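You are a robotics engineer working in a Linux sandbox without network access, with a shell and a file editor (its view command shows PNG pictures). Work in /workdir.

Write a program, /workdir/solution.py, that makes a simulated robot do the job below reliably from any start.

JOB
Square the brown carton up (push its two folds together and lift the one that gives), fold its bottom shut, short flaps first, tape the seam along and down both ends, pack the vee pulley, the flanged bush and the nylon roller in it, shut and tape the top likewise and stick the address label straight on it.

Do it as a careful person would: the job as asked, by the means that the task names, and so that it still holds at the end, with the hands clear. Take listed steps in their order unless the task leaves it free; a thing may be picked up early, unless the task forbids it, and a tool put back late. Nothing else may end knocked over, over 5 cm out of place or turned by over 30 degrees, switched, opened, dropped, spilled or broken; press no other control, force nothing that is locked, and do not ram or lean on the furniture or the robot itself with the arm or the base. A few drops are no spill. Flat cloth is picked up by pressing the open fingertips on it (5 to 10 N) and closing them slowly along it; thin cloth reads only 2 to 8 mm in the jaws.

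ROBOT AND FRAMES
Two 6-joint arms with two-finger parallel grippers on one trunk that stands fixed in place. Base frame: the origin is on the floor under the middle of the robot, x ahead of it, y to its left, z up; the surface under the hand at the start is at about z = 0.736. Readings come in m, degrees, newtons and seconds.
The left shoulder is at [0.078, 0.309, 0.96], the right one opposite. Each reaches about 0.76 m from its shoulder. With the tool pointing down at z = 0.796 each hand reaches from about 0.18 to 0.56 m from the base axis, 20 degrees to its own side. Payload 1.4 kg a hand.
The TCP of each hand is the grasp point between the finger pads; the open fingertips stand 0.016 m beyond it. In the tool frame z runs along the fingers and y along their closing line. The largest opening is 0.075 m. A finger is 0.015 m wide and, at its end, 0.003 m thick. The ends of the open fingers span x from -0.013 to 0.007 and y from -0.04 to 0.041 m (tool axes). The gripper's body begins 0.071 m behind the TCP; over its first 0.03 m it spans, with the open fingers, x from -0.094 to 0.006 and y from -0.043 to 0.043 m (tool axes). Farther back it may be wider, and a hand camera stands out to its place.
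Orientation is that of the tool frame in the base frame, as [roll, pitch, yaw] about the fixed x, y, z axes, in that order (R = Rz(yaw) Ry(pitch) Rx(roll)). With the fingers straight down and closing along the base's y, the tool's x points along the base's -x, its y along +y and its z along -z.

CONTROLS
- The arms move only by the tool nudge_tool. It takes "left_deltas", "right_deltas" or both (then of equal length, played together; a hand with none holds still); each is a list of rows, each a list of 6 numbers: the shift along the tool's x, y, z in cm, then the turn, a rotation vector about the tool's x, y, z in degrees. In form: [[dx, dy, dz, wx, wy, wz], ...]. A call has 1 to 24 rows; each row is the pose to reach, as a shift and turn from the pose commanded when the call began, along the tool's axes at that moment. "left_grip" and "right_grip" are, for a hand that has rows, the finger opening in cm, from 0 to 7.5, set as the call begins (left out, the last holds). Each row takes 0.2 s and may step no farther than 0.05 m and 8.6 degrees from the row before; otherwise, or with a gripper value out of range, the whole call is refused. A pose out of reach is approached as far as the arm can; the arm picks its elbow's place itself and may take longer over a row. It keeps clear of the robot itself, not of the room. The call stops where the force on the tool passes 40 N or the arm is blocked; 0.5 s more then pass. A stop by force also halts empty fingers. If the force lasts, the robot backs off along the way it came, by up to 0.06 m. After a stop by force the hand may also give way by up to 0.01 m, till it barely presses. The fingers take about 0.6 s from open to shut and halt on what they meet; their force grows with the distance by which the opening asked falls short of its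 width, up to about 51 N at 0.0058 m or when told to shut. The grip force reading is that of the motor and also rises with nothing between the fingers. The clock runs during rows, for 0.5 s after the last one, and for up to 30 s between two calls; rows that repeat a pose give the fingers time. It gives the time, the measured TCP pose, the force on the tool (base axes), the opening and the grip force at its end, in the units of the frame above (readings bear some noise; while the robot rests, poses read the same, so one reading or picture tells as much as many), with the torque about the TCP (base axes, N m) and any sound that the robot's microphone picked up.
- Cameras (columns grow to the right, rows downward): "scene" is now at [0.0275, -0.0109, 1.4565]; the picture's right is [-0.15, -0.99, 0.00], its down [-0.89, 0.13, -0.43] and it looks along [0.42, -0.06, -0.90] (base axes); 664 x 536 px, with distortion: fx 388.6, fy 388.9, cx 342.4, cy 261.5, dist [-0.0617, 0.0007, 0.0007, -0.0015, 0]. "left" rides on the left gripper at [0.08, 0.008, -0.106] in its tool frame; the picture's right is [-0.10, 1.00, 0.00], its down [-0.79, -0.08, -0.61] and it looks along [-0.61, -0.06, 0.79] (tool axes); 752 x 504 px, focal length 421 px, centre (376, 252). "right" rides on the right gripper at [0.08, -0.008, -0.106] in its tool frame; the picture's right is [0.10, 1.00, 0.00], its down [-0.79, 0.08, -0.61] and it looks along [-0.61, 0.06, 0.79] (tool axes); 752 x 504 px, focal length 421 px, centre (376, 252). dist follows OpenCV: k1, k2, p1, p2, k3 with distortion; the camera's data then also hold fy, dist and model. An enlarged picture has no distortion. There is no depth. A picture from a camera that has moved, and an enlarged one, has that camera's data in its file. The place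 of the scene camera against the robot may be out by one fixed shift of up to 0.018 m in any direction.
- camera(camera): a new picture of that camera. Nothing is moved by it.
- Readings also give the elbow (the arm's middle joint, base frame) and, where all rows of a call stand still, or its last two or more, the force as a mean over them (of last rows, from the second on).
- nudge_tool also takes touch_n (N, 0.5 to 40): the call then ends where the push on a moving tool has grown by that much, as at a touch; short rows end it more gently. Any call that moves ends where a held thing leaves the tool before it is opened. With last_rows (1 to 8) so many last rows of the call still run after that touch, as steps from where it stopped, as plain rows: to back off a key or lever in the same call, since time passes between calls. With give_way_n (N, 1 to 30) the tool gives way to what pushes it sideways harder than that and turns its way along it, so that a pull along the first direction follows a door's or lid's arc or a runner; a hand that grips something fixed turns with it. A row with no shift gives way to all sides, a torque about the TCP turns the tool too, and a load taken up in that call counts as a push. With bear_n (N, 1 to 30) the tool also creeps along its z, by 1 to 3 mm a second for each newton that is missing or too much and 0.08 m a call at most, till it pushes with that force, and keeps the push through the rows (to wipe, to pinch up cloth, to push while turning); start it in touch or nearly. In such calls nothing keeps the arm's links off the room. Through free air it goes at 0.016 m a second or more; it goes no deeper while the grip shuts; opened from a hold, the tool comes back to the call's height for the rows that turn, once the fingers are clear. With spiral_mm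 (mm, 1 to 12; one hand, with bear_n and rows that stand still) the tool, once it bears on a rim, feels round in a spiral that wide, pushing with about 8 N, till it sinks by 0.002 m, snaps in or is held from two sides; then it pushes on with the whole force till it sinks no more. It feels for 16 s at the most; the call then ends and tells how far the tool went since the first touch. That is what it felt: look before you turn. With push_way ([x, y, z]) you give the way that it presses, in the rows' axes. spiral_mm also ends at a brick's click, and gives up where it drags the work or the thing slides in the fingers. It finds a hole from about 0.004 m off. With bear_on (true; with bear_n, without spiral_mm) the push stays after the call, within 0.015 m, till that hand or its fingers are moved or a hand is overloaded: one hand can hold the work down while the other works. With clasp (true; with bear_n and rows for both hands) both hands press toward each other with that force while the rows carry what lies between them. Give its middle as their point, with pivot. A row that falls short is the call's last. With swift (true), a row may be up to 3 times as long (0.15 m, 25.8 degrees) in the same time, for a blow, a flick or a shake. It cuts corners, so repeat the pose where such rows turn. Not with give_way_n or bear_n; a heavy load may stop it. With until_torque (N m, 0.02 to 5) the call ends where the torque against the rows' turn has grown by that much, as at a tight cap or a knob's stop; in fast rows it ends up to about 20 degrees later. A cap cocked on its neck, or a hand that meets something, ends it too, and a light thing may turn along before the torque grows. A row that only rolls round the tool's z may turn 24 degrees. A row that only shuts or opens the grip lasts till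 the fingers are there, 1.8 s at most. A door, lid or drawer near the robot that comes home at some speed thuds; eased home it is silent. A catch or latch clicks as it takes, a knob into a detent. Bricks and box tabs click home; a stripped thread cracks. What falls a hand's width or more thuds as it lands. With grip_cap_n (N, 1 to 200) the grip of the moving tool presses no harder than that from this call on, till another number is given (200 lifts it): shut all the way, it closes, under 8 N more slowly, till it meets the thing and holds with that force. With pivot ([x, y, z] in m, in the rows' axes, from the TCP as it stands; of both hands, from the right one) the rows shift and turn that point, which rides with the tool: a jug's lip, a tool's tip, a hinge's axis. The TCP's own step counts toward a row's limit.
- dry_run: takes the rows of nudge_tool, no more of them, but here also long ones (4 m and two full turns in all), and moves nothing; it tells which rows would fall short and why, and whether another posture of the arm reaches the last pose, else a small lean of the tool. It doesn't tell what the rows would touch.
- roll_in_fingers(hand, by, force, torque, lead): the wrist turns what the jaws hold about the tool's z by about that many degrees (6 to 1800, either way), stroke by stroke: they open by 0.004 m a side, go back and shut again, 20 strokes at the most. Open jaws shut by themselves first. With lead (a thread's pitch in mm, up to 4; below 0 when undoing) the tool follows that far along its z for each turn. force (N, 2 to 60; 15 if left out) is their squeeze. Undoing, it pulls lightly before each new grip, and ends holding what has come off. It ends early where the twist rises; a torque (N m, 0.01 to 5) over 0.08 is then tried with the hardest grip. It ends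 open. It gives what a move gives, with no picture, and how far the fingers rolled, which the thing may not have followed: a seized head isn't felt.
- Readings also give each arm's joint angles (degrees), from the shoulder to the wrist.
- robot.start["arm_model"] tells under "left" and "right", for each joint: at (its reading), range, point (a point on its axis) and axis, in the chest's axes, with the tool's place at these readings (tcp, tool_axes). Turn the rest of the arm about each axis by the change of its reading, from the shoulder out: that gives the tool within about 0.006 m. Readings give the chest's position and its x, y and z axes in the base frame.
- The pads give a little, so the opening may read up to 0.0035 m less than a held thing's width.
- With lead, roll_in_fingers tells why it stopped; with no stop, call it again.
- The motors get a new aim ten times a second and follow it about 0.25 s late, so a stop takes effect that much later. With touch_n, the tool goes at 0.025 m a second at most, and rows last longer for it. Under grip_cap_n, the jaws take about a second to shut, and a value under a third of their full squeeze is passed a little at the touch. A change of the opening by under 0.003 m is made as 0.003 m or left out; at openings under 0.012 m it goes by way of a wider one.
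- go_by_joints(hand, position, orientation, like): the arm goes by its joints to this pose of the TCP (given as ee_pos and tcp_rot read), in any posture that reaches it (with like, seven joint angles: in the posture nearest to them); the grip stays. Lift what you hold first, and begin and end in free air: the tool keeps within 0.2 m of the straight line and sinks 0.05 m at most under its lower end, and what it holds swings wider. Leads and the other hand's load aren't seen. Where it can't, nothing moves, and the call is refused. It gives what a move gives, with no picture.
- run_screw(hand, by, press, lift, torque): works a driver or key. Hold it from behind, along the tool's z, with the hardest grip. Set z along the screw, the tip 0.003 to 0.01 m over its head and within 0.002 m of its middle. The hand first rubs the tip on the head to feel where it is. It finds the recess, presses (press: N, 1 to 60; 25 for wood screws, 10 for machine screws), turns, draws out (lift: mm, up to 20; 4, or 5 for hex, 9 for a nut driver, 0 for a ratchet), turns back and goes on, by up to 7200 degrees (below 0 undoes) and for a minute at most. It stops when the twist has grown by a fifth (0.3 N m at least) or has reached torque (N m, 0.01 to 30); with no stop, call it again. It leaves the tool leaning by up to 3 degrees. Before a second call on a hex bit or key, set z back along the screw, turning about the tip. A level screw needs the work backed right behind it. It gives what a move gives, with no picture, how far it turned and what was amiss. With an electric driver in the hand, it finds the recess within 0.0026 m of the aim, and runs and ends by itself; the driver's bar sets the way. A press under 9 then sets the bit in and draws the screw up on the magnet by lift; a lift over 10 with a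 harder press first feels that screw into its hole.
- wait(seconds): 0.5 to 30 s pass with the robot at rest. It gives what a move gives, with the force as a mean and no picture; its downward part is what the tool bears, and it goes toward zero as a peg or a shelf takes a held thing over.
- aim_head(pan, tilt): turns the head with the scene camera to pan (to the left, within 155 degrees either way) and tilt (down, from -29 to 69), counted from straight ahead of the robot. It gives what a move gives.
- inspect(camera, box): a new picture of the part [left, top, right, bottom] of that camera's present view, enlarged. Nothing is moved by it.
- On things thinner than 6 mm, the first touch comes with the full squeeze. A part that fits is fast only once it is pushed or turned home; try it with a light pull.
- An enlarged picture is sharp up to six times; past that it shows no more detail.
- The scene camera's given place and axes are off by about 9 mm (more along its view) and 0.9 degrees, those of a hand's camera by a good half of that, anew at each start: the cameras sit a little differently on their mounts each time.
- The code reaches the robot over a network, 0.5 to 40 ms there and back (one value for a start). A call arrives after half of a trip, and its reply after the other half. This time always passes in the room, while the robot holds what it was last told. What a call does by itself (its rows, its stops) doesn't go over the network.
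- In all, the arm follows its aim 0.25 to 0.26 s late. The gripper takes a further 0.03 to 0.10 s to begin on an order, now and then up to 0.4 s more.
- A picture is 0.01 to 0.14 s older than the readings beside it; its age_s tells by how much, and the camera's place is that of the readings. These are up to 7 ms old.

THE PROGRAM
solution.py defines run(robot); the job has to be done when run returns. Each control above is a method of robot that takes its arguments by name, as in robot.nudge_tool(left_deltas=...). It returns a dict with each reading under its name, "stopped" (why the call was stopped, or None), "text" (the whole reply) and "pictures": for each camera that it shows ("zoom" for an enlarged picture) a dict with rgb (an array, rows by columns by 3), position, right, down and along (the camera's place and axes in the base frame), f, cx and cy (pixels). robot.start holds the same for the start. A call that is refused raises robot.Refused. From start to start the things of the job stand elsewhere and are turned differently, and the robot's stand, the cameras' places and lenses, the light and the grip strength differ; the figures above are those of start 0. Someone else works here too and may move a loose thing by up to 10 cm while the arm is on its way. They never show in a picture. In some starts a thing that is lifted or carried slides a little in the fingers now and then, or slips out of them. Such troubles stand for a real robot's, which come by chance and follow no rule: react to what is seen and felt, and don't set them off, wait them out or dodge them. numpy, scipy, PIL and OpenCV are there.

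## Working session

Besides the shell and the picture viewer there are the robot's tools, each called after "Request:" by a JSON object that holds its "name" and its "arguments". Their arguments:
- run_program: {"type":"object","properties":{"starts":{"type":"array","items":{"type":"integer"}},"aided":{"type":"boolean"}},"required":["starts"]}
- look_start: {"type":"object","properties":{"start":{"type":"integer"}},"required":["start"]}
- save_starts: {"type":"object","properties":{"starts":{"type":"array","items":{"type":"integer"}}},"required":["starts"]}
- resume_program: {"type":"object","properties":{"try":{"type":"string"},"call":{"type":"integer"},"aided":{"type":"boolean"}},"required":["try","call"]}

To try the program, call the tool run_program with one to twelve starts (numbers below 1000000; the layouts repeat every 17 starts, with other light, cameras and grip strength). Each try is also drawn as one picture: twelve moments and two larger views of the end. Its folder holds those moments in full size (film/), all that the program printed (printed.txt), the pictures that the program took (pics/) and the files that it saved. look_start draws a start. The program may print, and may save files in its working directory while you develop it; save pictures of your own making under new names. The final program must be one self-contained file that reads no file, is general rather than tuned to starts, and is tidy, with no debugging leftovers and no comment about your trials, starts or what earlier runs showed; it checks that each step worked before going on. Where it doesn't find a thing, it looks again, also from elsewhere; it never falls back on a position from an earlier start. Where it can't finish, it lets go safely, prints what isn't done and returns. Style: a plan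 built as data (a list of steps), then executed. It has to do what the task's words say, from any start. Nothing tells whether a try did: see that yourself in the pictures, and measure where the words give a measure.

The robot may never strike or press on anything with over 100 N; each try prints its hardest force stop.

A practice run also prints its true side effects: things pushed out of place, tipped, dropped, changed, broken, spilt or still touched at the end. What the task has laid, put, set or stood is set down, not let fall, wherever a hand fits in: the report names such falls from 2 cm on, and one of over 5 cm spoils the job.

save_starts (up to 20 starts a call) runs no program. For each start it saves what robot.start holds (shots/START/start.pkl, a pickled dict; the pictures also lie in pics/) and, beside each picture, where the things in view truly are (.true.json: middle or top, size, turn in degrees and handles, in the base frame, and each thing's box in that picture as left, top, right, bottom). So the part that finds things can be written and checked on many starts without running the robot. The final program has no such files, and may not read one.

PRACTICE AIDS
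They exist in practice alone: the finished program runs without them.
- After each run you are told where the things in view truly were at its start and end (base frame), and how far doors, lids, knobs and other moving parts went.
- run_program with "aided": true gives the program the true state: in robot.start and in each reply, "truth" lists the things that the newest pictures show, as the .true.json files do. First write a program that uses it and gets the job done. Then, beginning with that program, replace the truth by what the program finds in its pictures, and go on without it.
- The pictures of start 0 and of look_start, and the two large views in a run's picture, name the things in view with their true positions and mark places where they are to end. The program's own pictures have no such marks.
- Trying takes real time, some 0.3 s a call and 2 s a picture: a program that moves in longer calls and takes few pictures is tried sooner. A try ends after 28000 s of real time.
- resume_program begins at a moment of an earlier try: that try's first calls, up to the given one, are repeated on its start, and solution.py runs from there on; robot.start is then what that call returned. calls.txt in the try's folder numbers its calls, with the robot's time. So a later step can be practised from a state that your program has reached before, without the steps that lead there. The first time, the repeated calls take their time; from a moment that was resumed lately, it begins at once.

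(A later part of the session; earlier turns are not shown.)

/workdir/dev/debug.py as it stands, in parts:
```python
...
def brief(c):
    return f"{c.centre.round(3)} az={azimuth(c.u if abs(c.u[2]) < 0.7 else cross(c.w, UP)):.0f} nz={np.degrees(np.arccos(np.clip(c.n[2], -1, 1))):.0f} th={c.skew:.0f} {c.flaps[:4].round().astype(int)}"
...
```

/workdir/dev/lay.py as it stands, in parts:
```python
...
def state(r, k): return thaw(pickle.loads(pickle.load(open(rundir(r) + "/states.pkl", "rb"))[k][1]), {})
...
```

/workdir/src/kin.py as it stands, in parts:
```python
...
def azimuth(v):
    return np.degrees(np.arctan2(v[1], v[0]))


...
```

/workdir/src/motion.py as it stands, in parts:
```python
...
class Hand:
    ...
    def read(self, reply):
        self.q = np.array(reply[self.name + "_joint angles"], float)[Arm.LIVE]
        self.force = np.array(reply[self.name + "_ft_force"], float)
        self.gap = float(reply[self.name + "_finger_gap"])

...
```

```bash
cd /workdir && cat dev/ed.py && grep -n "see_carton" src/*.py && cat src/plan.py && cat src/flaps.py && sed -n '/== 18/,$p' runs/078_start15/say.txt | cut -c1-260 | head -24
```

```text
def rep(f, *pairs):
    p = f if "/" in f else f"/workdir/src/{f}.py"; s = open(p).read()
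    for a, b in zip(pairs[::2], pairs[1::2]):
        assert s.count(a) == 1, (f, s.count(a), a)
        s = s.replace(a, b)
    open(p, "w").write(s)
def cut(f, start, end, new):
    p = f"/workdir/src/{f}.py"; s = open(p).read(); a = s.index(start); b = s.index(end, a) if end else len(s)
    open(p, "w").write(s[:a] + new + s[b:])
src/flaps.py:72:    if job.see_carton(flaps=[LEFT]).flaps[LEFT] > -35:
src/flaps.py:97:    job.see_carton()
src/flaps.py:165:    if job.see_carton().flaps[side] < 30:
src/flat.py:36:        carton = job.see_carton(skew=False)
src/flat.py:92:        if job.see_carton(*(job.carton.skewed(skew) for skew in (Carton.FLAT, 25))).skew > 12:
src/flat.py:97:    if job.see_carton().skew < 12:
src/flat.py:122:    if job.see_carton(job.carton, job.carton.skewed(start)).skew < 40:
src/flat.py:151:    job.see_carton()
src/flat.py:172:    if abs(job.see_carton().skew - 90) > 12:
src/job.py:84:    def see_carton(self, *guesses, skew=True, flaps=()):
src/label.py:39:    job.see_carton()
src/label.py:93:    wanted = label_on(job.see_carton())
src/pack.py:119:        job.see_carton()
src/survey.py:68:    return job.see_carton(Carton(middle, frame(cross(u, UP), u), Carton.FLAT), skew=False)
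src/tape.py:141:    carton = job.see_carton()
src/tape.py:187:    carton, right = job.see_carton(), job.rig.right
src/turn.py:43:    job.see_carton(job.carton, carton)
src/turn.py:50:    carton = job.see_carton()
src/turn.py:74:    if job.see_carton(carton, carried(job, carton, carton.centre, seam_of(carton), 90)).n[2] > facing + 0.5:
# ---------------------------------------------------------------- the plan

ATTEMPTS = 3
PLAN = [
    ("learn where cameras and fingers are", calibrate),
    ("find the things", find_things),
    ("make room for the carton", make_room),
    ("push the carton's folds together and lift one", open_up),
    ("bend the carton open", bend_open),
    ("stand it bottom up", stand_up),
    ("set it square", set_square),
    ("lay the tape gun ready", ready_gun),
    ("fold the bottom's short flaps", fold_shorts),
    ("fold the bottom's first long flap", crease_long, FRONT),
    ("fold the bottom's second long flap", crease_long, BACK),
    ("tape the bottom", tape_seam),
    ("tip the carton on its end", tip_over, 0),
    ("tip it on its bottom", tip_over, -1),
    ("open the top wide", spread_flap),
    ("pack the vee pulley", pack, "vee pulley", 0.068),
    ("pack the flanged bush", pack, "flanged bush", 0.012),
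    ("pack the nylon roller", pack, "nylon roller", -0.044),
    ("fold the top's short flaps", fold_shorts),
    ("fold the top's first long flap", crease_long, FRONT),
    ("fold the top's second long flap", crease_long, BACK),
    ("tape the top", tape_seam),
    ("put the tape gun back", return_gun),
    ("stick the label on", stick_label),
    ("make sure that the label is straight", check_label),
]


def attempt(job, action, *details):
    """Do something; gives what went wrong, if anything did."""
    try:
        action(job, *details)
    except (Failed, job.robot.Refused) as trouble:
        fail_note(job, trouble)  #D
        return trouble
    return None


def run(robot):
    robot, job, first = begin(robot)  #D
    job = Job(robot)  #F
    for index, (what, *step) in enumerate(PLAN):
        if index < first: continue  #D
        if step_note(job, index, what): return  #D
        for _ in range(ATTEMPTS):
            trouble = attempt(job, *step)
            if trouble is None:
                break
            if attempt(job, Job.back_off):
                attempt(job, Job.back_off)
        else:
            print(f"Could not {what}: {trouble}.")  #D
            print(f"Could not {what}: {trouble}. Also not done: {', '.join(later[0] for later in PLAN[index + 1:]) or 'nothing'}.")  #F
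            return
    step_note(job, len(PLAN), "end")  #D
# ---------------------------------------------------------------- flaps


def pinch_goal(carton, side, along, lean, angle=None, back=0.0, camera=1, force=(0, 0, 0), radius=0.06):
    """The fingers round a flap's free edge, leaning along its crease by that many degrees."""
    hinge, axes = carton.flap(side, angle)
    tool = axes @ frame([-cos(lean), 0, sin(lean)], [0, 0, -camera])
    return Goal(hinge + axes @ [radius, 0, along] - back * tool[:, 2], oriented(tool, 1.0), local=TCP, force=force)


def short_side(hand):
    """A hand's short flap, where along its crease the hand works, and how it leans."""
    return (LEFT, 0.035, -5) if hand.side > 0 else (RIGHT, 0.018, -22)


def short_pinch(carton, hand, **options):
    return pinch_goal(carton, *short_side(hand), camera=-1, **options)


def check_pinch(job, hands):
    if min(hand.gap for hand in hands) < 0.001:
        raise Failed("the fingers missed the flap")


def pinch_shorts(job, hands):
    """Take hold of the short flaps, each with the hand on its side."""
    rig = job.rig
    ways = {h: rig.plan(h, [short_pinch(job.carton, h, back=back) for back in (0.06, 0.0)], job.room("carton"), gap=OPEN) for h in hands}
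    job.approach(ways, OPEN)
    rig.follow(legs(ways, 1), step=0.015)
    rig.follow(legs(ways, 1), grips=dict.fromkeys(hands, 0), grip_cap_n=200)
    check_pinch(job, hands)


def push_goal(carton, hand, angle, inward=1, push=0.0, off=0.0, up=0.0):
    """One finger of the open hand against the short flap on its side, to push it in (1) or out (-1)."""
    side, along, lean = short_side(hand)
    hinge, upright = carton.flap(side, 0)
    axes = carton.flap(side, angle)[1]
    tool = upright @ frame([-cos(lean), 0, sin(lean)], EZ)
    finger = [-0.003, 0.04 * inward * np.sign(tool[:, 1] @ upright[:, 1]), 0.015]
    below_edge = carton.flap(side, inward * max(inward * angle, 20))[1][:, 0] * np.interp(angle, [90, 135], [0.018, 0.03])
    point = hinge + axes @ [carton.FLAP, -0.002 * inward, along] - below_edge + upright @ [up, -off * inward, 0]
    return Goal(point, oriented(tool, 0.6), local=finger, force=push * (inward * axes[:, 1] - 0.25 * UP))


def push_short(job, hand, end, force):
    """Push a short flap round to that angle, while the other hand holds the opposite one."""
    rig, anchor, carton, side = job.rig, job.rig.other(hand), job.carton, short_side(hand)[0]
    start = carton.flaps[side]
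    inward = np.sign(end - start)
    goals = [push_goal(carton, hand, start, inward, off=0.022, up=up) for up in (0.055, 0)] + [push_goal(carton, hand, start, inward)]
    for angle in np.arange(end, start, -20 * inward)[::-1]:
        goals.append(push_goal(carton, hand, angle, inward, force * np.interp(abs(angle - start), [0, 20], [0.5, 1])))
    way = rig.plan(hand, goals, job.room("carton"), gap=OPEN)
    job.approach({hand: way}, OPEN)
    brace = [anchor.pushing(anchor.aim, -0.7 * goal.force * [1, 1, 0] - UP) for goal in goals]
    rig.follow({hand: way[1:], anchor: brace[1:-1] + [anchor.aim]}, step=0.012)
    job.carton = carton.folded({side: end})
    st(job, "pushed")  #D


def spread_flap(job):
    """Bend the near short flap outward, which makes room for the hand."""
    carton_ready(job)
    pinch_shorts(job, [job.rig.right])
    push_short(job, job.rig.left, -100, 4)
    job.rig.wait(8)
    job.let_go(job.rig.hands, rise=0.09)
    job.carton = job.carton.folded({LEFT: -60})
    job.park()
    if job.see_carton(flaps=[LEFT]).flaps[LEFT] > -35:
        raise Failed("the flap does not stay open")


def tuck_short(job, hand):
    """Push a short flap in and clamp it to its wall, bent well past shut."""
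    rig, (side, along, _) = job.rig, short_side(hand)
    push_short(job, hand, 130, 5)
    hinge, upright = job.carton.flap(side, 0)
    clamp = Goal(hinge + upright @ [-0.034, 0.014, along], push_goal(job.carton, hand, 0).along, force=-4.5 * UP)
    rig.follow({hand: rig.plan(hand, [clamp], job.room("carton"), seed=hand.q)}, step=0.004, grips={hand: 0.024}, grip_cap_n=20, rest=4)
    st(job, "clamped", True)  #D


def fold_shorts(job):
    left, right = job.rig.hands
    carton_ready(job)
    pinch_shorts(job, [right])
    tuck_short(job, left)
    job.let_go([right])
    tuck_short(job, right)
    job.rig.wait(12)
    job.let_go([left, right], 0.055, 0.13)
    job.carton = job.carton.folded({LEFT: 85, RIGHT: 85})
    job.park()
    job.see_carton()


def hold_shorts(job):
    """Keep both short flaps down with the open fingers of the right hand. Gives the hand's way out."""
    rig, right, carton = job.rig, job.rig.right, job.carton
    tool = carton.axes @ frame([0, -sin(8), -cos(8)], -EY)
    stages = (0.11, 0), (0.03, 0), (-0.014, 2)
    goals = [Goal(carton.rim + carton.axes @ [0, -0.042, height], oriented(tool, 0.6), force=-press * UP) for height, press in stages]
    way = rig.plan(right, goals, job.room("carton"), gap=OPEN)
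    job.approach({right: way}, OPEN)
    rig.follow({right: way[1:]}, step=0.015)
    st(job, "holding", True)  #D
    return rig.shifted(right, *np.array([[0, 0.005, 0.03], [0, 0.03, 0.08], [0.06, 0.03, 0.14]]) @ carton.axes.T)


def closing_arc(carton, side, along):
    """Places and forces for a fingertip that comes down on a half shut long flap and presses it flat."""
    def at(angle):
        hinge, axes = carton.flap(side, angle)
        return hinge + axes @ [0.053, -0.003, 0] + along * carton.u

    start = carton.flaps[side]
    return [(at(start) + 0.05 * UP, 0 * UP)] + [(at(start + share * (90 - start)), -10 * share * UP) for share in (0, 0.4, 0.7, 1)]


def hold_front(job, clear_of=()):
    """Press the front long flap flat with the right hand. Gives the hand's way out."""
    rig, right, carton = job.rig, job.rig.right, job.carton
    goals = [fingertip(point, carton.w, 35, -carton.w, force) for point, force in closing_arc(carton, FRONT, 0.075)]
    way = rig.plan(right, goals, job.room("carton") + list(clear_of), gap=0)
    job.approach({right: way}, 0)
    rig.follow({right: way[1:]}, step=0.012)
    st(job, "front down", True)  #D
    return way[-2::-1]


def crease_long(job, side):
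    """Take a long flap by its near end and roll it almost shut, while the right hand keeps down what is in its way."""
    rig, (left, right), carton = job.rig, job.rig.hands, carton_ready(job)
    sign, start = 1 if side == BACK else -1, carton.flaps[side]

    def at(angle, press=0.0, back=0.0):
        return pinch_goal(carton, side, -0.091 * sign, 72 * sign, angle, back, sign, -press * UP, 0.044 + back)

    goals = [at(start, back=0.04), at(start), at(start, 4), at(15, 5), at(32, 6), at(50, 7), at(65, 8), at(77, 8), at(65, 3), at(45), at(45, back=0.04)]
    way = rig.plan(left, goals, job.room("carton"), gap=0.02)
    job.approach({left: way}, 0.05)
    rig.follow({left: way[1:2]}, step=0.015)
    rig.grip(left, 0, grip_cap_n=200)
    st(job, "pinched")  #D
    check_pinch(job, [left])
    out = hold_shorts(job) if side == FRONT else hold_front(job)
    job.carton = carton.folded({side: max(start, 20)})
    rig.follow({left: way[2:5]}, step=0.012, swing=5)
    st(job, "32", True)  #D
    if side == FRONT:
        rig.follow({right: out}, step=0.02)
    rig.follow({left: way[5:8]}, step=0.012, swing=5)
    st(job, "80", True)  #D
    rig.wait(10)
    rig.follow({left: way[8:10]}, step=0.012, swing=5)
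    if side == BACK:
        rig.follow({right: out}, step=0.015)
    rig.grip(left, 0.03)
    rig.follow({left: way[10:]}, step=0.015)
    job.carton = carton.folded({side: 45})
    job.park()
    if job.see_carton().flaps[side] < 30:
        raise Failed("the long flap does not stay bent")


def hold_longs(job):
    """Press the long flaps shut one after the other, and leave the left hand's fingers astride the seam."""
    rig, (left, right), carton = job.rig, job.rig.hands, job.carton
    arc = closing_arc(carton, BACK, -0.045)
    goals = [fingertip(point - 0.022 * carton.w, carton.u, 24, -carton.u, force, 0.6) for point, force in arc + [(arc[-1][0], -19 * UP)]]
    way = rig.plan(left, goals, job.room("carton"), gap=0.04)
    hold_front(job, [b for q in way[:2] for b in left.balls(q, 0.025)])
    job.approach({left: way}, 0.04)
    rig.follow({left: way[1:-1]}, step=0.012)
    st(job, "both down", True)  #D
    rig.follow({left: way[-1:], right: rig.shifted(right, 0.005 * UP, 0.05 * (UP - carton.w + carton.u))}, step=0.012)
    job.carton = carton.folded(dict.fromkeys(range(4), 90))
    job.park(right)
    st(job, "shut", True)  #D
438 == 18 fold the top's short flaps t=869
440 see carton a=0.95 s=0.98 [ 0.389 -0.107  0.801] az=-42 nz=0 th=93 [  0   0   0 -64] err [-12   3   2] -0.1 th 1 fl [ 0  0  0 -3]
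447 pushed [ 0.395 -0.107  0.799] az=-40 nz=0 th=93 [  0   0   0 135] gaps 75 3 lag [-35   4  -9] [ 2  0 -3]
448 clamped [ 0.391 -0.105  0.799] az=-40 nz=0 th=93 [  0  -1   0 135] gaps 42 3 lag [-3 -1 -8] [ 5  0 -4]
453 pushed [ 0.394 -0.108  0.799] az=-40 nz=0 th=93 [  0 140   0 135] gaps 41 75 lag [-6 -1 -8] [13  1 -5]
454 clamped [ 0.395 -0.109  0.799] az=-40 nz=0 th=93 [  0 140   0 135] gaps 41 42 lag [-7 -1 -8] [-2  1 -2]
460 see carton a=0.97 s=0.98 [ 0.382 -0.105  0.801] az=-39 nz=0 th=93 [ 0 85  0 85] err [-12   3   3] -0.2 th 1 fl [0 0 0 3]
460 == 19 fold the top's first long flap t=930
462 see carton a=0.98 s=0.98 [ 0.383 -0.106  0.801] az=-39 nz=0 th=93 [ 0 85  0 85] err [-12   3   3] -0.2 th 1 fl [0 0 0 3]
462 plan left in crease_long: miss 1 depth -2 off 27
465 pinched [ 0.399 -0.135  0.799] az=-54 nz=0 th=93 [-7 84  0 82] gaps 3 55 lag [ 1 -2  1] [-4  0 -2]
468 holding [ 0.399 -0.135  0.799] az=-54 nz=0 th=93 [ -7  84 -14  85] gaps 3 75 lag [ 0 -2  1] [ -9 -21 -23]
469 32 [ 0.398 -0.133  0.799] az=-54 nz=0 th=92 [ 21  85 -14  86] gaps 3 75 lag [-26   5 -51] [-10 -21 -23]
471 ! nudge_tool stopped=None {'left hand out of reach, approached as far as the arm can': "row 4 (row 4: the arm would meet the robot's body; short by 0.006 m and 7.0 degrees)"}
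472 at failure [ 0.393 -0.145  0.799] az=-61 nz=0 th=91 [32 87 -1 83] gaps 3 75 lag [-2 -1 -3] [-3  1 -5]
473 FAILED an arm fell short <- crease_long follow play
481 see carton a=0.92 s=0.98 [ 0.388 -0.14   0.801] az=-65 nz=0 th=93 [12 85  0 85] err [-12   3   2] -0.2 th 2 fl [-2  0  1  3]
481 plan right in clasp_ways: miss 0 depth -16 off 22
484 clasped [ 0.397 -0.143  0.799] az=-64 nz=0 th=91 [14 84 -1 82] gaps 0 0 lag [ -3 -42   9] [-12  40  33]
485 down [ 0.408 -0.116  0.799] az=-47 nz=0 th=91 [14 84 -1 82] gaps 0 0 lag [  8 -41   7] [-10  35  30]
489 see carton a=0.93 s=0.98 [ 0.397 -0.113  0.801] az=-47 nz=0 th=93 [12 85  0 85] err [-11   3   2] -0.1 th 2 fl [-2  0  1  3]
493 pinched [ 0.409 -0.123  0.799] az=-52 nz=0 th=91 [ 9 84 -1 82] gaps 3 0 lag [2 0 2] [2 1 0]
496 holding [ 0.409 -0.123  0.799] az=-52 nz=0 th=91 [  9  99  -1 100] gaps 3 75 lag [2 0 2] [ 1  0 -5]
497 32 [ 0.409 -0.124  0.799] az=-52 nz=0 th=91 [ 28  99  -1 101] gaps 3 75 lag [-26   2 -47] [ 1 -1 -6]
```

```bash
cd /workdir && cat src/survey.py src/flat.py && python3 - <<'EOF'
exec(open("/workdir/dev/lay.py").read())
for r in "68_7 68_8 68_9 68_10 68_11 68_12 78_13 78_14 78_15 78_16".split():
    j = state(r, 2); print(r, brief(j.upright), j.things["label"].foot, j.things["leaflet"].foot, azimuth(j.things["leaflet"].axes[:,0]).round())
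EOF
```

```text
# ---------------------------------------------------------------- looking round

VIEWPOINTS = {
    "left": [
        [-30, -15, 140, 40, 30, 65], [10, 40, 65, 75, 80, -85], [20, 55, 65, 55, 25, 95],
        [25, 65, 35, 75, 35, 95], [30, 35, 75, 60, 100, 100], [50, 65, 25, 65, 85, 95],
        [65, 10, 130, 0, 120, -90], [75, 10, 135, 35, 155, -105], [75, 65, 40, 65, 145, -85],
    ],
    "right": [
        [-50, 40, 70, 70, 85, -95], [-40, 40, 70, 60, 90, 80], [-20, 25, 105, 70, 25, 95],
        [0, 55, 60, 60, 155, -90], [5, 10, 130, 5, 60, 100], [15, 65, 30, 75, 55, 35],
        [20, 30, 110, 25, 160, -105], [50, 45, 55, 70, 95, -100], [70, -10, 130, 70, 135, -15],
    ],
}


def find_furniture(job):
    """Find the table's edge and the leaflet."""
    view, colours, _ = job.eyes.sight()
    chart = Chart(job.table, 0.003, x=(1.3, 0.1))

    def largest(mask, gap):
        found = chart.patches(grown(grown(view.sample(chart.points, mask.astype(np.uint8)), gap), -gap))
        if not found:
            raise Failed("the table is not as expected")
        return found[0]

    job.edge = cv2.convexHull(largest(colours.wood & (colours.light > -0.4), -3)[:, :2].astype(np.float32))[:, 0]
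    paper = (colours.light > 0.12) & (colours.warmth < -0.04) & (colours.warmth > -0.25)
    rim = largest(grown(grown(solid(paper), -4), 4), 2)
    front = rim[rim[:, 0] < rim[:, 0].min() + 0.15]
    fit = Fit((view, view.outline([rim]) > 0, colours.wood))
    guess = Leaflet([front[:, 0].min() + 0.02, (front[:, 1].min() + front[:, 1].max()) / 2, job.table])
    leaflet = job.accept("leaflet", fit, fit.best(guess.moved, [0.02, 0.02, 8]), 0.3)
    job.drawings = [view.place + view.ray(rim[:, 0]) for rim in rims((colours.warmth > 0.1) & view.outline(leaflet.hulls()))]


def calibrate(job):
    """Show the table to both hands' cameras in several postures, to learn where cameras, fingers and table truly are."""
    rig, eyes = job.rig, job.eyes
    job.park()
    eyes.aim(job.table)
    find_furniture(job)
    chart = Chart(job.table)
    above = np.zeros(chart.points.shape, np.uint8)
    for y in (0.1, -0.55, -0.2):
        view = eyes.look(np.array([0.5, y, job.table]), 0.65)
        inside = view.sample(chart.points, np.ones(view.rgb.shape[:2], np.float32)) > 0.999
        above[inside] = view.sample(chart.points)[inside]
    shots = {hand: [] for hand in rig.hands}
    for hand in rig.hands:
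        for posture in VIEWPOINTS[hand.name]:
            rig.travel({hand: np.array(posture, float)}, job.room(sunk=-0.09), {hand: OPEN})
            rig.wait(0.5)
            shots[hand].append((hand.q, eyes.picture(hand.name)))
        rig.travel({hand: job.PARKED[hand.name]}, job.room(sunk=-0.09))
    job.table = eyes.calibrate(chart, above, shots)


def find_flat_carton(job):
    view, colours, _ = job.eyes.sight()
    chart = Chart(job.table + 0.008, 0.003, (0.85, 0.15), (0.3, -0.8))
    patches = chart.patches(grown(grown(view.sample(chart.points, (colours.brown & ~colours.orange).astype(np.uint8)), -3), 5))
    if not patches:
        raise Failed("the carton is not to be seen")
    middle, yaw, _, _ = oblong(patches[0])
    u = heading(wrap(yaw + 90, 180) - 90)
    return job.see_carton(Carton(middle, frame(cross(u, UP), u), Carton.FLAT), skew=False)


def find_things(job):
    find_furniture(job)
    find_flat_carton(job)
    for _ in ("in the whole picture", "enlarged"):
        job.see_gun()
        job.see_label()
    for name in PARTS:
        job.see_part(name)
    job.gun_home = job.things["gun"]
    choose_places(job)


def choose_places(job):
    """Decide where the carton is to be squared up and where it is to stand, within both hands' reach and clear of what stays."""
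    fixed = Obstacles([b for name in ("leaflet", "label", "gun") for b in job.things[name].boxes()])

    def lack(points, room):
        return np.maximum(room - fixed.gaps(points).min(axis=1), 0).max()

    def flat_cost(flat):
        edges = flat.centre + np.array([[u, 0.02, n] for u in np.linspace(-0.18, 0.18, 5) for n in np.linspace(-0.123, 0.123, 5)]) @ flat.axes.T
        hands = flat.centre + np.array([[-0.26, 0.07, -0.05], [0.26, 0.04, -0.1], [0.26, 0.04, 0], [0.26, 0.04, 0.1]]) @ flat.axes.T
        return 5 * lack(edges, 0.03) + 2 * lack(hands, 0.04) + np.linalg.norm(flat.centre[:2] - [0.43, -0.22])

    def upright(bearing):
        foot = (job.rig.left.arm.point[0] + 0.535 * heading(bearing)) * [1, 1, 0] + job.table * UP
        return Carton(foot, turn(UP, bearing + 5)).resting(job.table)

    def upright_cost(bearing):
        carton = upright(bearing)
        hands = carton.centre + np.array([[0.24, 0, -0.03], [0.12, 0.09, -0.06], [0, 0.13, -0.06], [-0.105, 0.1, -0.06]]) @ carton.axes.T
        return lack(hands, 0.04) + 3 * max(0, 0.012 - job.inset(carton.fold(-1))) + 0.002 * abs(bearing + 45)

    flats = [Carton([x, y, job.carton.centre[2]], frame(-EX, -EY), Carton.FLAT) for x in np.arange(0.41, 0.46, 0.01) for y in np.arange(-0.28, -0.17, 0.01)]
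    job.flat, job.upright = min(flats, key=flat_cost), upright(min(range(-53, -39), key=upright_cost))
    say("places", job.flat.centre, brief(job.upright))  #D
# ---------------------------------------------------------------- squaring the carton up


def fingertip(point, toward, lean, camera, force=(0, 0, 0), weight=0.3):
    """The tip of the shut fingers at a point; they point that many degrees off straight down, and the camera is on the side given."""
    return Goal(point, oriented(frame(toward * sin(lean) - UP * cos(lean), camera), weight), force=force)


def dragged(carton, goal, share):
    centre, axes = blend((carton.centre, carton.axes), (goal.centre, goal.axes), share)
    return carton.but(centre=centre, axes=axes)


def drag(job):
    """Press a fingertip of each hand on the flat carton and slide it toward its place."""
    rig, carton = job.rig, job.carton

    def way(hand):
        spot = [-0.02 - 0.11 * hand.side, 0.004, 0.03]
        points = [c.centre + c.axes @ spot for c in (dragged(carton, job.flat, share) for share in np.linspace(0, 1, 4))]
        pull = 3.5 * unit(points[-1] - points[0] + 1e-6)
        stages = [(points[0] + 0.05 * UP, 0 * UP), (points[0], -4 * UP)] + [(point, pull - 4 * UP) for point in points[1:]]
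        stages += [(points[-1], 0 * UP), (points[-1] + 0.05 * UP, 0 * UP)]
        outward = heading(azimuth(points[1] - hand.arm.point[0]))
        return rig.plan(hand, [fingertip(point, outward, 20, -outward, force, 0.1) for point, force in stages], job.room("carton"), gap=0)

    ways = {hand: way(hand) for hand in rig.hands}
    job.approach(ways, 0)
    rig.follow(legs(ways, 1), step=0.012)
    job.carton = job.flat


def lay_straight(job):
    for _ in range(5):
        job.park()
        carton = job.see_carton(skew=False)
        if max(np.linalg.norm(carton.fold(sign) - job.flat.fold(sign)) for sign in (-1, 1)) < 0.03:
            return
        drag(job)
    raise Failed("the flat carton does not slide")


def fold_goals(job, skew, off, rises, leans, push=0.0, presses=(0, 0)):
    """Both fingertips beside the lying carton's folds, as these lie at that skew. The push runs along the walls that are below."""
    lying = job.carton
    near, wall = lying.fold(-1) * [1, 1, 0] + job.table * UP, lying.u * cos(skew) + UP * sin(skew)
    points = near - off * lying.u, near + (Carton.LONG + off) * lying.u + Carton.SHORT * wall
    forces = max(0, push * cos(skew)) * lying.u, -push * wall
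    return [fingertip(point + rise * UP, lying.u, lean, lying.n, force - press * UP, 0.6)
            for point, rise, lean, force, press in zip(points, rises, leans, forces, presses)]


def fold_ways(job, stages, from_here=False):
    room, goals = job.room("carton", sunk=0.01), zip(*(fold_goals(job, *stage) for stage in stages))
    return {hand: job.rig.plan(hand, its, room, gap=0, seed=hand.q if from_here else None) for hand, its in zip(job.rig.hands, goals)}


def push_folds(job, height):
    """Feel for the table, meet the right fold so high above it, push both folds together and lift the right one."""
    rig, leans = job.rig, (30, -30)

    def heights():
        return np.array([hand.place()[2] - job.table for hand in rig.hands])

    ways = fold_ways(job, [(0, 0.02, (0.045, 0.045), leans), (0, 0.02, (-0.002, -0.002), leans, 0, (2, 2))])
    job.approach(ways, 0)
    rig.follow(legs(ways, 1), step=0.012)
    rises = wanted = heights() + [0, height]
    say("touch", mm(heights()))  #D
    for off in (0.02, 0.014, 0.009, 0.005, 0.002):
        rig.follow(fold_ways(job, [(0, off, rises, leans)], True), step=0.012)
        rises = rises + 0.7 * (wanted - heights())
    stages = (0, 1.5, 0), (0, 4, 0), (8, 4, 1), (8, 14, 1.7), (8, 24, 2.2), (25, 14, 1), (45, 7, 1), (60, 4, 1), (40, 4, 1), (20, 4, 1), (15, 0, 0)
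    pushes = fold_ways(job, [(skew, 0.002, rises, leans, push, (press, 0)) for skew, push, press in stages], True)
    rig.follow(legs(pushes, 0, 2), step=0.006)
    say("seated", mm(heights() - wanted), mm(np.linalg.norm(rig.left.place() - rig.right.place())))  #D
    rig.follow(legs(pushes, 2, 4), step=0.012, rest=2)
    st(job, f"14 N {mm(heights() - wanted)}")  #D
    rig.follow(legs(pushes, 4, 5), step=0.012, rest=2)
    st(job, f"24 N {mm(heights() - wanted)}")  #D
    rig.follow(legs(pushes, 5, 8), step=0.012, rest=10)
    st(job, f"60 {mm(np.linalg.norm(rig.left.place() - rig.right.place()))}")  #D
    gave = np.linalg.norm(rig.right.place() - rig.left.place()) < Carton.LONG + Carton.SHORT - 0.012
    rig.follow({hand: way[8:] if gave else way[[8, 9, 1]] for hand, way in pushes.items()}, step=0.012)
    rig.follow(fold_ways(job, [(15 * gave, 0.025, rises + up, leans) for up in (0.005, 0.05)], True), step=0.012)
    job.carton = job.carton.skewed(25 if gave else Carton.FLAT)
    job.park()


def open_up(job):
    for height in HEIGHTS:
        if job.see_carton(*(job.carton.skewed(skew) for skew in (Carton.FLAT, 25))).skew > 12:
            return
        job.carton = job.carton.skewed(Carton.FLAT)
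        lay_straight(job)
        push_folds(job, height)
    if job.see_carton().skew < 12:
        raise Failed("the fold does not give")


HEIGHTS = (0.008, 0.0105, 0.0055)


def bend_open(job):
    """Push the half open carton's folds on until it is past square, so that it stays open."""
    rig, start = job.rig, job.carton.skew

    def at(skew, push=0.0, off=0.006, up=0.0):
        foot, lean = np.interp(skew, [45, 90], [0.002, 0.012]), np.interp(skew, [45, 90], [35, 55])
        return skew, off, (foot + up, up - 0.012), (lean, max(0, skew - 90) / 2), push

    stages = [at(start, 0, 0.025, 0.045), at(start, 0, 0.025), at(start, 3)]
    stages += [at(skew, np.interp(skew, [45, 90], [6, 2])) for skew in np.linspace(start, 120, 6)[1:]]
    ways = fold_ways(job, stages + [at(90), at(60), at(50, 0, 0.03), at(50, 0, 0.035, 0.04)])
    job.approach(ways, 0)
    rig.follow(legs(ways, 1, len(stages)), step=0.012)
    st(job, "over", True)  #D
    rig.wait(10)
    rig.follow(legs(ways, len(stages)), step=0.012)
    job.carton = job.carton.skewed(55)
    job.park()
    if job.see_carton(job.carton, job.carton.skewed(start)).skew < 40:
        raise Failed("the carton does not stay open")


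def stand_up(job):
    """Take the lying carton by its upper bottom flap and stand it bottom up."""
    rig, right = job.rig, job.rig.right
    lying = job.carton
    standing = lying.but(centre=job.upright.centre - 0.02 * EY, axes=turn(UP, -8) @ job.upright.axes).resting(job.table)
    start, end = (carton.flap(BACK, 0)[0] - 0.04 * carton.u for carton in (lying, standing))

    def at(share, rise, lean, angle, back=0.0):
        u = unit(lying.u + share * (standing.u - lying.u))
        tool, flap = (frame(cross(UP, u) * cos(a) - UP * sin(a), u) for a in (lean, angle))
        return Goal(start + share * (end - start) + rise * UP - 0.066 * flap[:, 2] - back * tool[:, 2], oriented(tool, 0.4), local=TCP)

    goals = [at(0, 0, 35, 0, 0.05), at(0, 0, 35, 0), at(0, 0, 35, 25), at(0, 0.05, 60, 60), at(0.7, 0.05, 85, 85), at(1, 0.03, 95, 95), at(1, 0, 90, 90)]
    way = rig.plan(right, goals, job.room("carton"), gap=0.03)
    job.approach({right: way}, 0.06)
    rig.follow({right: way[1:2]}, step=0.015)
    rig.follow({right: way[2:3]}, step=0.008, grips={right: 0}, rest=3, grip_cap_n=200)
    st(job, "pinched", True)  #D
    check_pinch(job, [right])
    rig.follow({right: way[3:6]}, step=0.015, swing=5)
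    st(job, "turned")  #D
    rig.follow({right: way[6:]}, step=0.01)
    job.carton = standing
    job.let_go([right])
    job.park()
    job.see_carton()


def set_square(job):
    """Bend the standing carton past square so that it stays square, and put it at the work place."""
    rig, goal = job.rig, job.upright

    def carry(*stages):
        cartons = [goal.but(centre=at + rise * UP, axes=turn(UP, seam), skew=skew) for at, rise, seam, skew in stages]
        rig.follow({h: rig.plan(h, [short_pinch(c, h) for c in cartons], job.room("carton"), seed=h.q) for h in rig.hands}, step=0.015, swing=5)

    carton, seam = job.carton, azimuth(goal.u)
    pinch_shorts(job, rig.hands)
    st(job, "pinched")  #D
    carry((carton.centre, 0.015, azimuth(carton.u), carton.skew + 10), (goal.centre, 0.015, seam - 15, 100), (goal.centre, 0.015, seam - 35, 140))
    st(job, "over", True)  #D
    rig.wait(20)
    carry((goal.centre, 0.015, seam - 15, 110), (goal.centre, -0.004, seam, 90))
    job.carton = goal
    job.let_go(rig.hands)
    job.park()
    if abs(job.see_carton().skew - 90) > 12:
        raise Failed("the carton does not stay square")
68_7 [ 0.432 -0.085  0.851] az=-41 nz=0 th=90 [0 0 0 0] [0.602 0.113 0.728] [ 0.74  -0.26   0.728] -0.0
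68_8 [ 0.397 -0.116  0.869] az=-46 nz=0 th=90 [0 0 0 0] [0.519 0.109 0.746] [ 0.64  -0.308  0.746] -2.0
68_9 [ 0.47  -0.044  0.864] az=-35 nz=0 th=90 [0 0 0 0] [0.663 0.166 0.741] [ 0.785 -0.193  0.741] 4.0
68_10 [ 0.438 -0.078  0.875] az=-40 nz=0 th=90 [0 0 0 0] [0.635 0.153 0.752] [ 0.756 -0.25   0.752] -5.0Traceback (most recent call last):
  File "<stdin>", line 3, in <module>
  File "<string>", line 17, in state
KeyError: 2
```

```bash
cd /workdir && cat dev/dry.py dev/dry_extra.py dev/fake.py dev/space.py
```

```text
#!/usr/bin/env python3
"""dry.py RUN_START:STEP ... : kinematic stand-in from that step on"""
exec(open("/workdir/dev/lay.py").read())
DRY = True
os.makedirs("/tmp/dry", exist_ok=True); os.chdir("/tmp/dry")
D0 = pickle.load(open("/workdir/shots/6/start.pkl", "rb")); JOBS = []
class Fake:
    class Refused(Exception): pass
    start = {k: v for k, v in D0.items() if k != "truth"}; t = 0; close = 1
    def __getattr__(self, name):
        def call(**kw):
            job = JOBS[-1]; rig = job.rig; o = {k: v for k, v in self.start.items() if k in STD}; o.update(stopped=None, pictures={})
            if name == "nudge_tool": self.t += 0.5 + 0.2 * max(len(kw.get(h + "_deltas", [])) for h in ("left", "right"))
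            if name == "wait": self.t += kw["seconds"]
            o["clock"] = self.t; rig.heard = "snap"; fr = [f.function for f in __import__("inspect").stack(0)]
            for h in rig.hands:
                if h.opening > 0: h.fake = h.opening
                elif h.name + "_grip" in kw:
                    near = min((np.linalg.norm(h.place() - t.foot), t.width) for t in [t for t in job.things.values() if isinstance(t, Part)] + [PARTS["vee pulley"]])
                    h.fake = 0.022 if "take_gun" in fr else near[1] if "pick" in fr else 0.002
                o[h.name + "_joint angles"] = np.insert(h.aim, 2, 0); o[h.name + "_finger_gap"] = getattr(h, "fake", OPEN)
            d = rig.between(rig.left.aim, rig.right.aim)
            if d < 0.019: say("ARMS CLOSE", mm(d), fr[3:6])
            return o
        return call
def begin(robot):
    robot = Spy(robot); JOBS.append(state(*ARG)); return robot, JOBS[-1], ARG[1]
Job.see_carton = lambda self, *g, **k: self.carton
Job.see_gun = lambda self, *a, **k: self.things["gun"]
Job.see_label = lambda self, *a, **k: self.things["label"]
Job.see_part = lambda self, name, *a, **k: self.things[name]
find_flat_carton = lambda job: job.carton
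Eyes.sight = lambda *a, **k: None
check_label = check_label_held = taped = lambda *a: True
PLAN.pop()
st = gun_note = part_note = lambda *a, **k: None
if os.path.exists("/workdir/dev/dry_extra.py"): exec(open("/workdir/dev/dry_extra.py").read())
for a in [a for a in sys.argv[1:] if ":" in a]:
    ARG = a.split(":")[0], int(a.split(":")[1]); LOG.clear(); t = time.time(); f = Fake(); run(f)
    print(a, f"sim {f.t:.0f} cpu {time.time() - t:.0f}", " | ".join(l.split(" ", 1)[1] if "==" not in l else "#" + l.split()[2] for l in LOG if "gap 0" not in l and "touch" not in l and "seated" not in l))
_b = begin
def begin(robot):
    robot, job, k = _b(robot)
    if k == 2:
        for h in job.rig.hands: h.carry()
        job.gun_home = job.things["gun"]; choose_places(job)
    return robot, job, k
_s = Router.solve
def solve(self):
    r = _s(self)
    if r is None:
        for q, sl in zip((self.start, self.end), self.slack):
            i = np.argsort(sl.min(axis=1))[:2]; say("router", q.round(), [(int(b), int(sl[b].argmin()), int(1000 * sl[b].min())) for b in i])
    return r
Router.solve = solve
Eyes.sight = lambda *a, **k: None
exec(open('/workdir/dev/off.py').read())
import time
class FakeRobot:
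    class Refused(Exception): pass
    def __init__(self, run=None, call=None):
        self.start = dict(_d)
        if run:
            self.start.update([r for k, n, kw, r in pickle.load(open(rundir(run) + '/log.pkl', 'rb')) if k == call][0])
            self.fresh = self.truth = {t['name']: t for t in self.start.get('truth', [])}
def parts(*names):
    for f in names: exec(open(f'/workdir/dev/{f}.py').read(), globals())
def clearance(hand, Q, boxes, gap):
    sh = hand.arm.shape(gap, hand.load); O = Obstacles(boxes)
    F = np.vstack([np.linspace(a, b, 6) for a, b in zip(Q, Q[1:])])
    return np.array([(O.distance(hand.arm.cover(hand.arm.chain(q), sh))[0] - sh[2]).min() for q in F]).reshape(-1, 6).min(1)
exec(open("/workdir/dev/dry.py").read().split("for a in [a for a")[0])
REC = {}
def plan_note(hand, planner, Q, miss, depth):
    f = sys._getframe(2)
    while f.f_code.co_name.startswith("<"): f = f.f_back
    k = TAG + f.f_code.co_name[:9] + hand.name[0].upper(); REC[k] = np.maximum(REC.get(k, -1), planner.faults(Q).max(axis=1))
def travel(self, targets, boxes, grips=None):
    for h, q in targets.items(): h.aim = h.q = np.array(q)
    for h, g in (grips or {}).items(): h.opening = g
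Rig.travel = travel
_f = Planner.faults
def plan(self, hand, goals, boxes, gap=None, seed=None, tips=False, within=180, **options):
    planner = Planner(hand.arm, hand.arm.shape(hand.opening if gap is None else gap, hand.load, tips), goals, boxes, **options)
    Q = planner.solve(seed)[0]; plan_note(hand, planner, Q, 0, 0); return Q
Rig.plan = plan
Rig.follow = lambda self, ways, grips=None, **k: self.play({h: [w[-1]] for h, w in ways.items()}, grips)
ready_gun = lambda job: None
def pick(job, name, *a): job.rig.left.gap = job.rig.left.opening = 0.04
way_down = lambda *a: None
def evaluate(x, y, az, run="68_10"):
    global TAG
    REC.clear(); Spy(Fake()); job = state(run, 8); JOBS.append(job); del job.things["label"]; job.things["leaflet"] = job.things["leaflet"].moved([1, 0])
    for TAG, fl in (("b.", [0] * 8), ("t.", [0] * 4 + [90] * 4)):
        job.upright = job.carton = Carton([x, y, 0], turn(UP, az), 90, fl).resting(job.table)
        if TAG == "t.":
            spread_flap(job)
            for _, f, *a in PLAN:
                if f is pack: pack(job, *a)
        fold_shorts(job); crease_long(job, FRONT); crease_long(job, BACK); run_gun(job)
    return " ".join(f"{k}{mm(v[0])}/{v[2]:.0f}" for k, v in REC.items() if v[0] > 0.003 or v[2] > LIM.get(k[2:], 12))
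LIM = {"hold_shorR": 25, "hold_asidL": 25, "hold_fronR": 25}
if __name__ == "__main__":
    for a in sys.argv[1:]:
        x, y, az = map(float, a.split(",")); print(a, evaluate(x, y, az), flush=True)
```

```bash
cd /workdir && sed -i 's/^Eyes.sight = lambda \*a, \*\*k: None/Eyes.sight = lambda *a, **k: (None, None, None); hub_shown = lambda *a: 1; roller_drift = lambda *a: 0/' dev/dry.py dev/dry_extra.py && python3 - <<'EOF'
exec(open("/workdir/dev/lay.py").read())
for r in "68_12 78_13 78_14 78_15 78_16".split():
    j = state(r, 2); print(r, brief(j.upright), j.things["label"].foot, j.things["leaflet"].foot, azimuth(j.things["leaflet"].axes[:,0]).round())
EOF
(python3 dev/space.py 0.397,-0.116,-46 0.397,-0.116,-38 0.41,-0.135,-46 > /tmp/s1.txt 2>&1 &) ; python3 dev/space.py 0.383,-0.106,-39 0.397,-0.116,-52  0.42,-0.14,-48; sleep 5; cat /tmp/s1.txt
```

```text
68_12 [ 0.458 -0.058  0.871] az=-37 nz=0 th=90 [0 0 0 0] [0.633 0.113 0.748] [ 0.783 -0.247  0.748] 2.0
78_13 [ 0.438 -0.078  0.866] az=-40 nz=0 th=90 [0 0 0 0] [0.456 0.187 0.743] [ 0.68  -0.216  0.743] 4.0
78_14 [ 0.438 -0.078  0.862] az=-40 nz=0 th=90 [0 0 0 0] [0.486 0.185 0.739] [ 0.672 -0.197  0.739] 10.0
78_15 [ 0.396 -0.116  0.874] az=-46 nz=0 th=90 [0 0 0 0] [0.546 0.066 0.751] [ 0.74  -0.314  0.751] -3.0
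78_16 [ 0.438 -0.078  0.876] az=-40 nz=0 th=90 [0 0 0 0] [0.618 0.039 0.753] [ 0.72  -0.265  0.753] -7.0
0.383,-0.106,-39 t.crease_loL1/29 t.run_gunR0/16
0.397,-0.116,-52 b.hold_asidL0/41 t.crease_loL1/17 t.hold_asidL0/32
0.42,-0.14,-48 t.push_shorL0/16 t.packL0/19 t.crease_loL0/16
0.397,-0.116,-46 t.crease_loL1/17
0.397,-0.116,-38 t.packL0/12 t.crease_loL1/24
0.41,-0.135,-46 t.push_shorL0/14 t.packL0/16 t.crease_loL1/16
```

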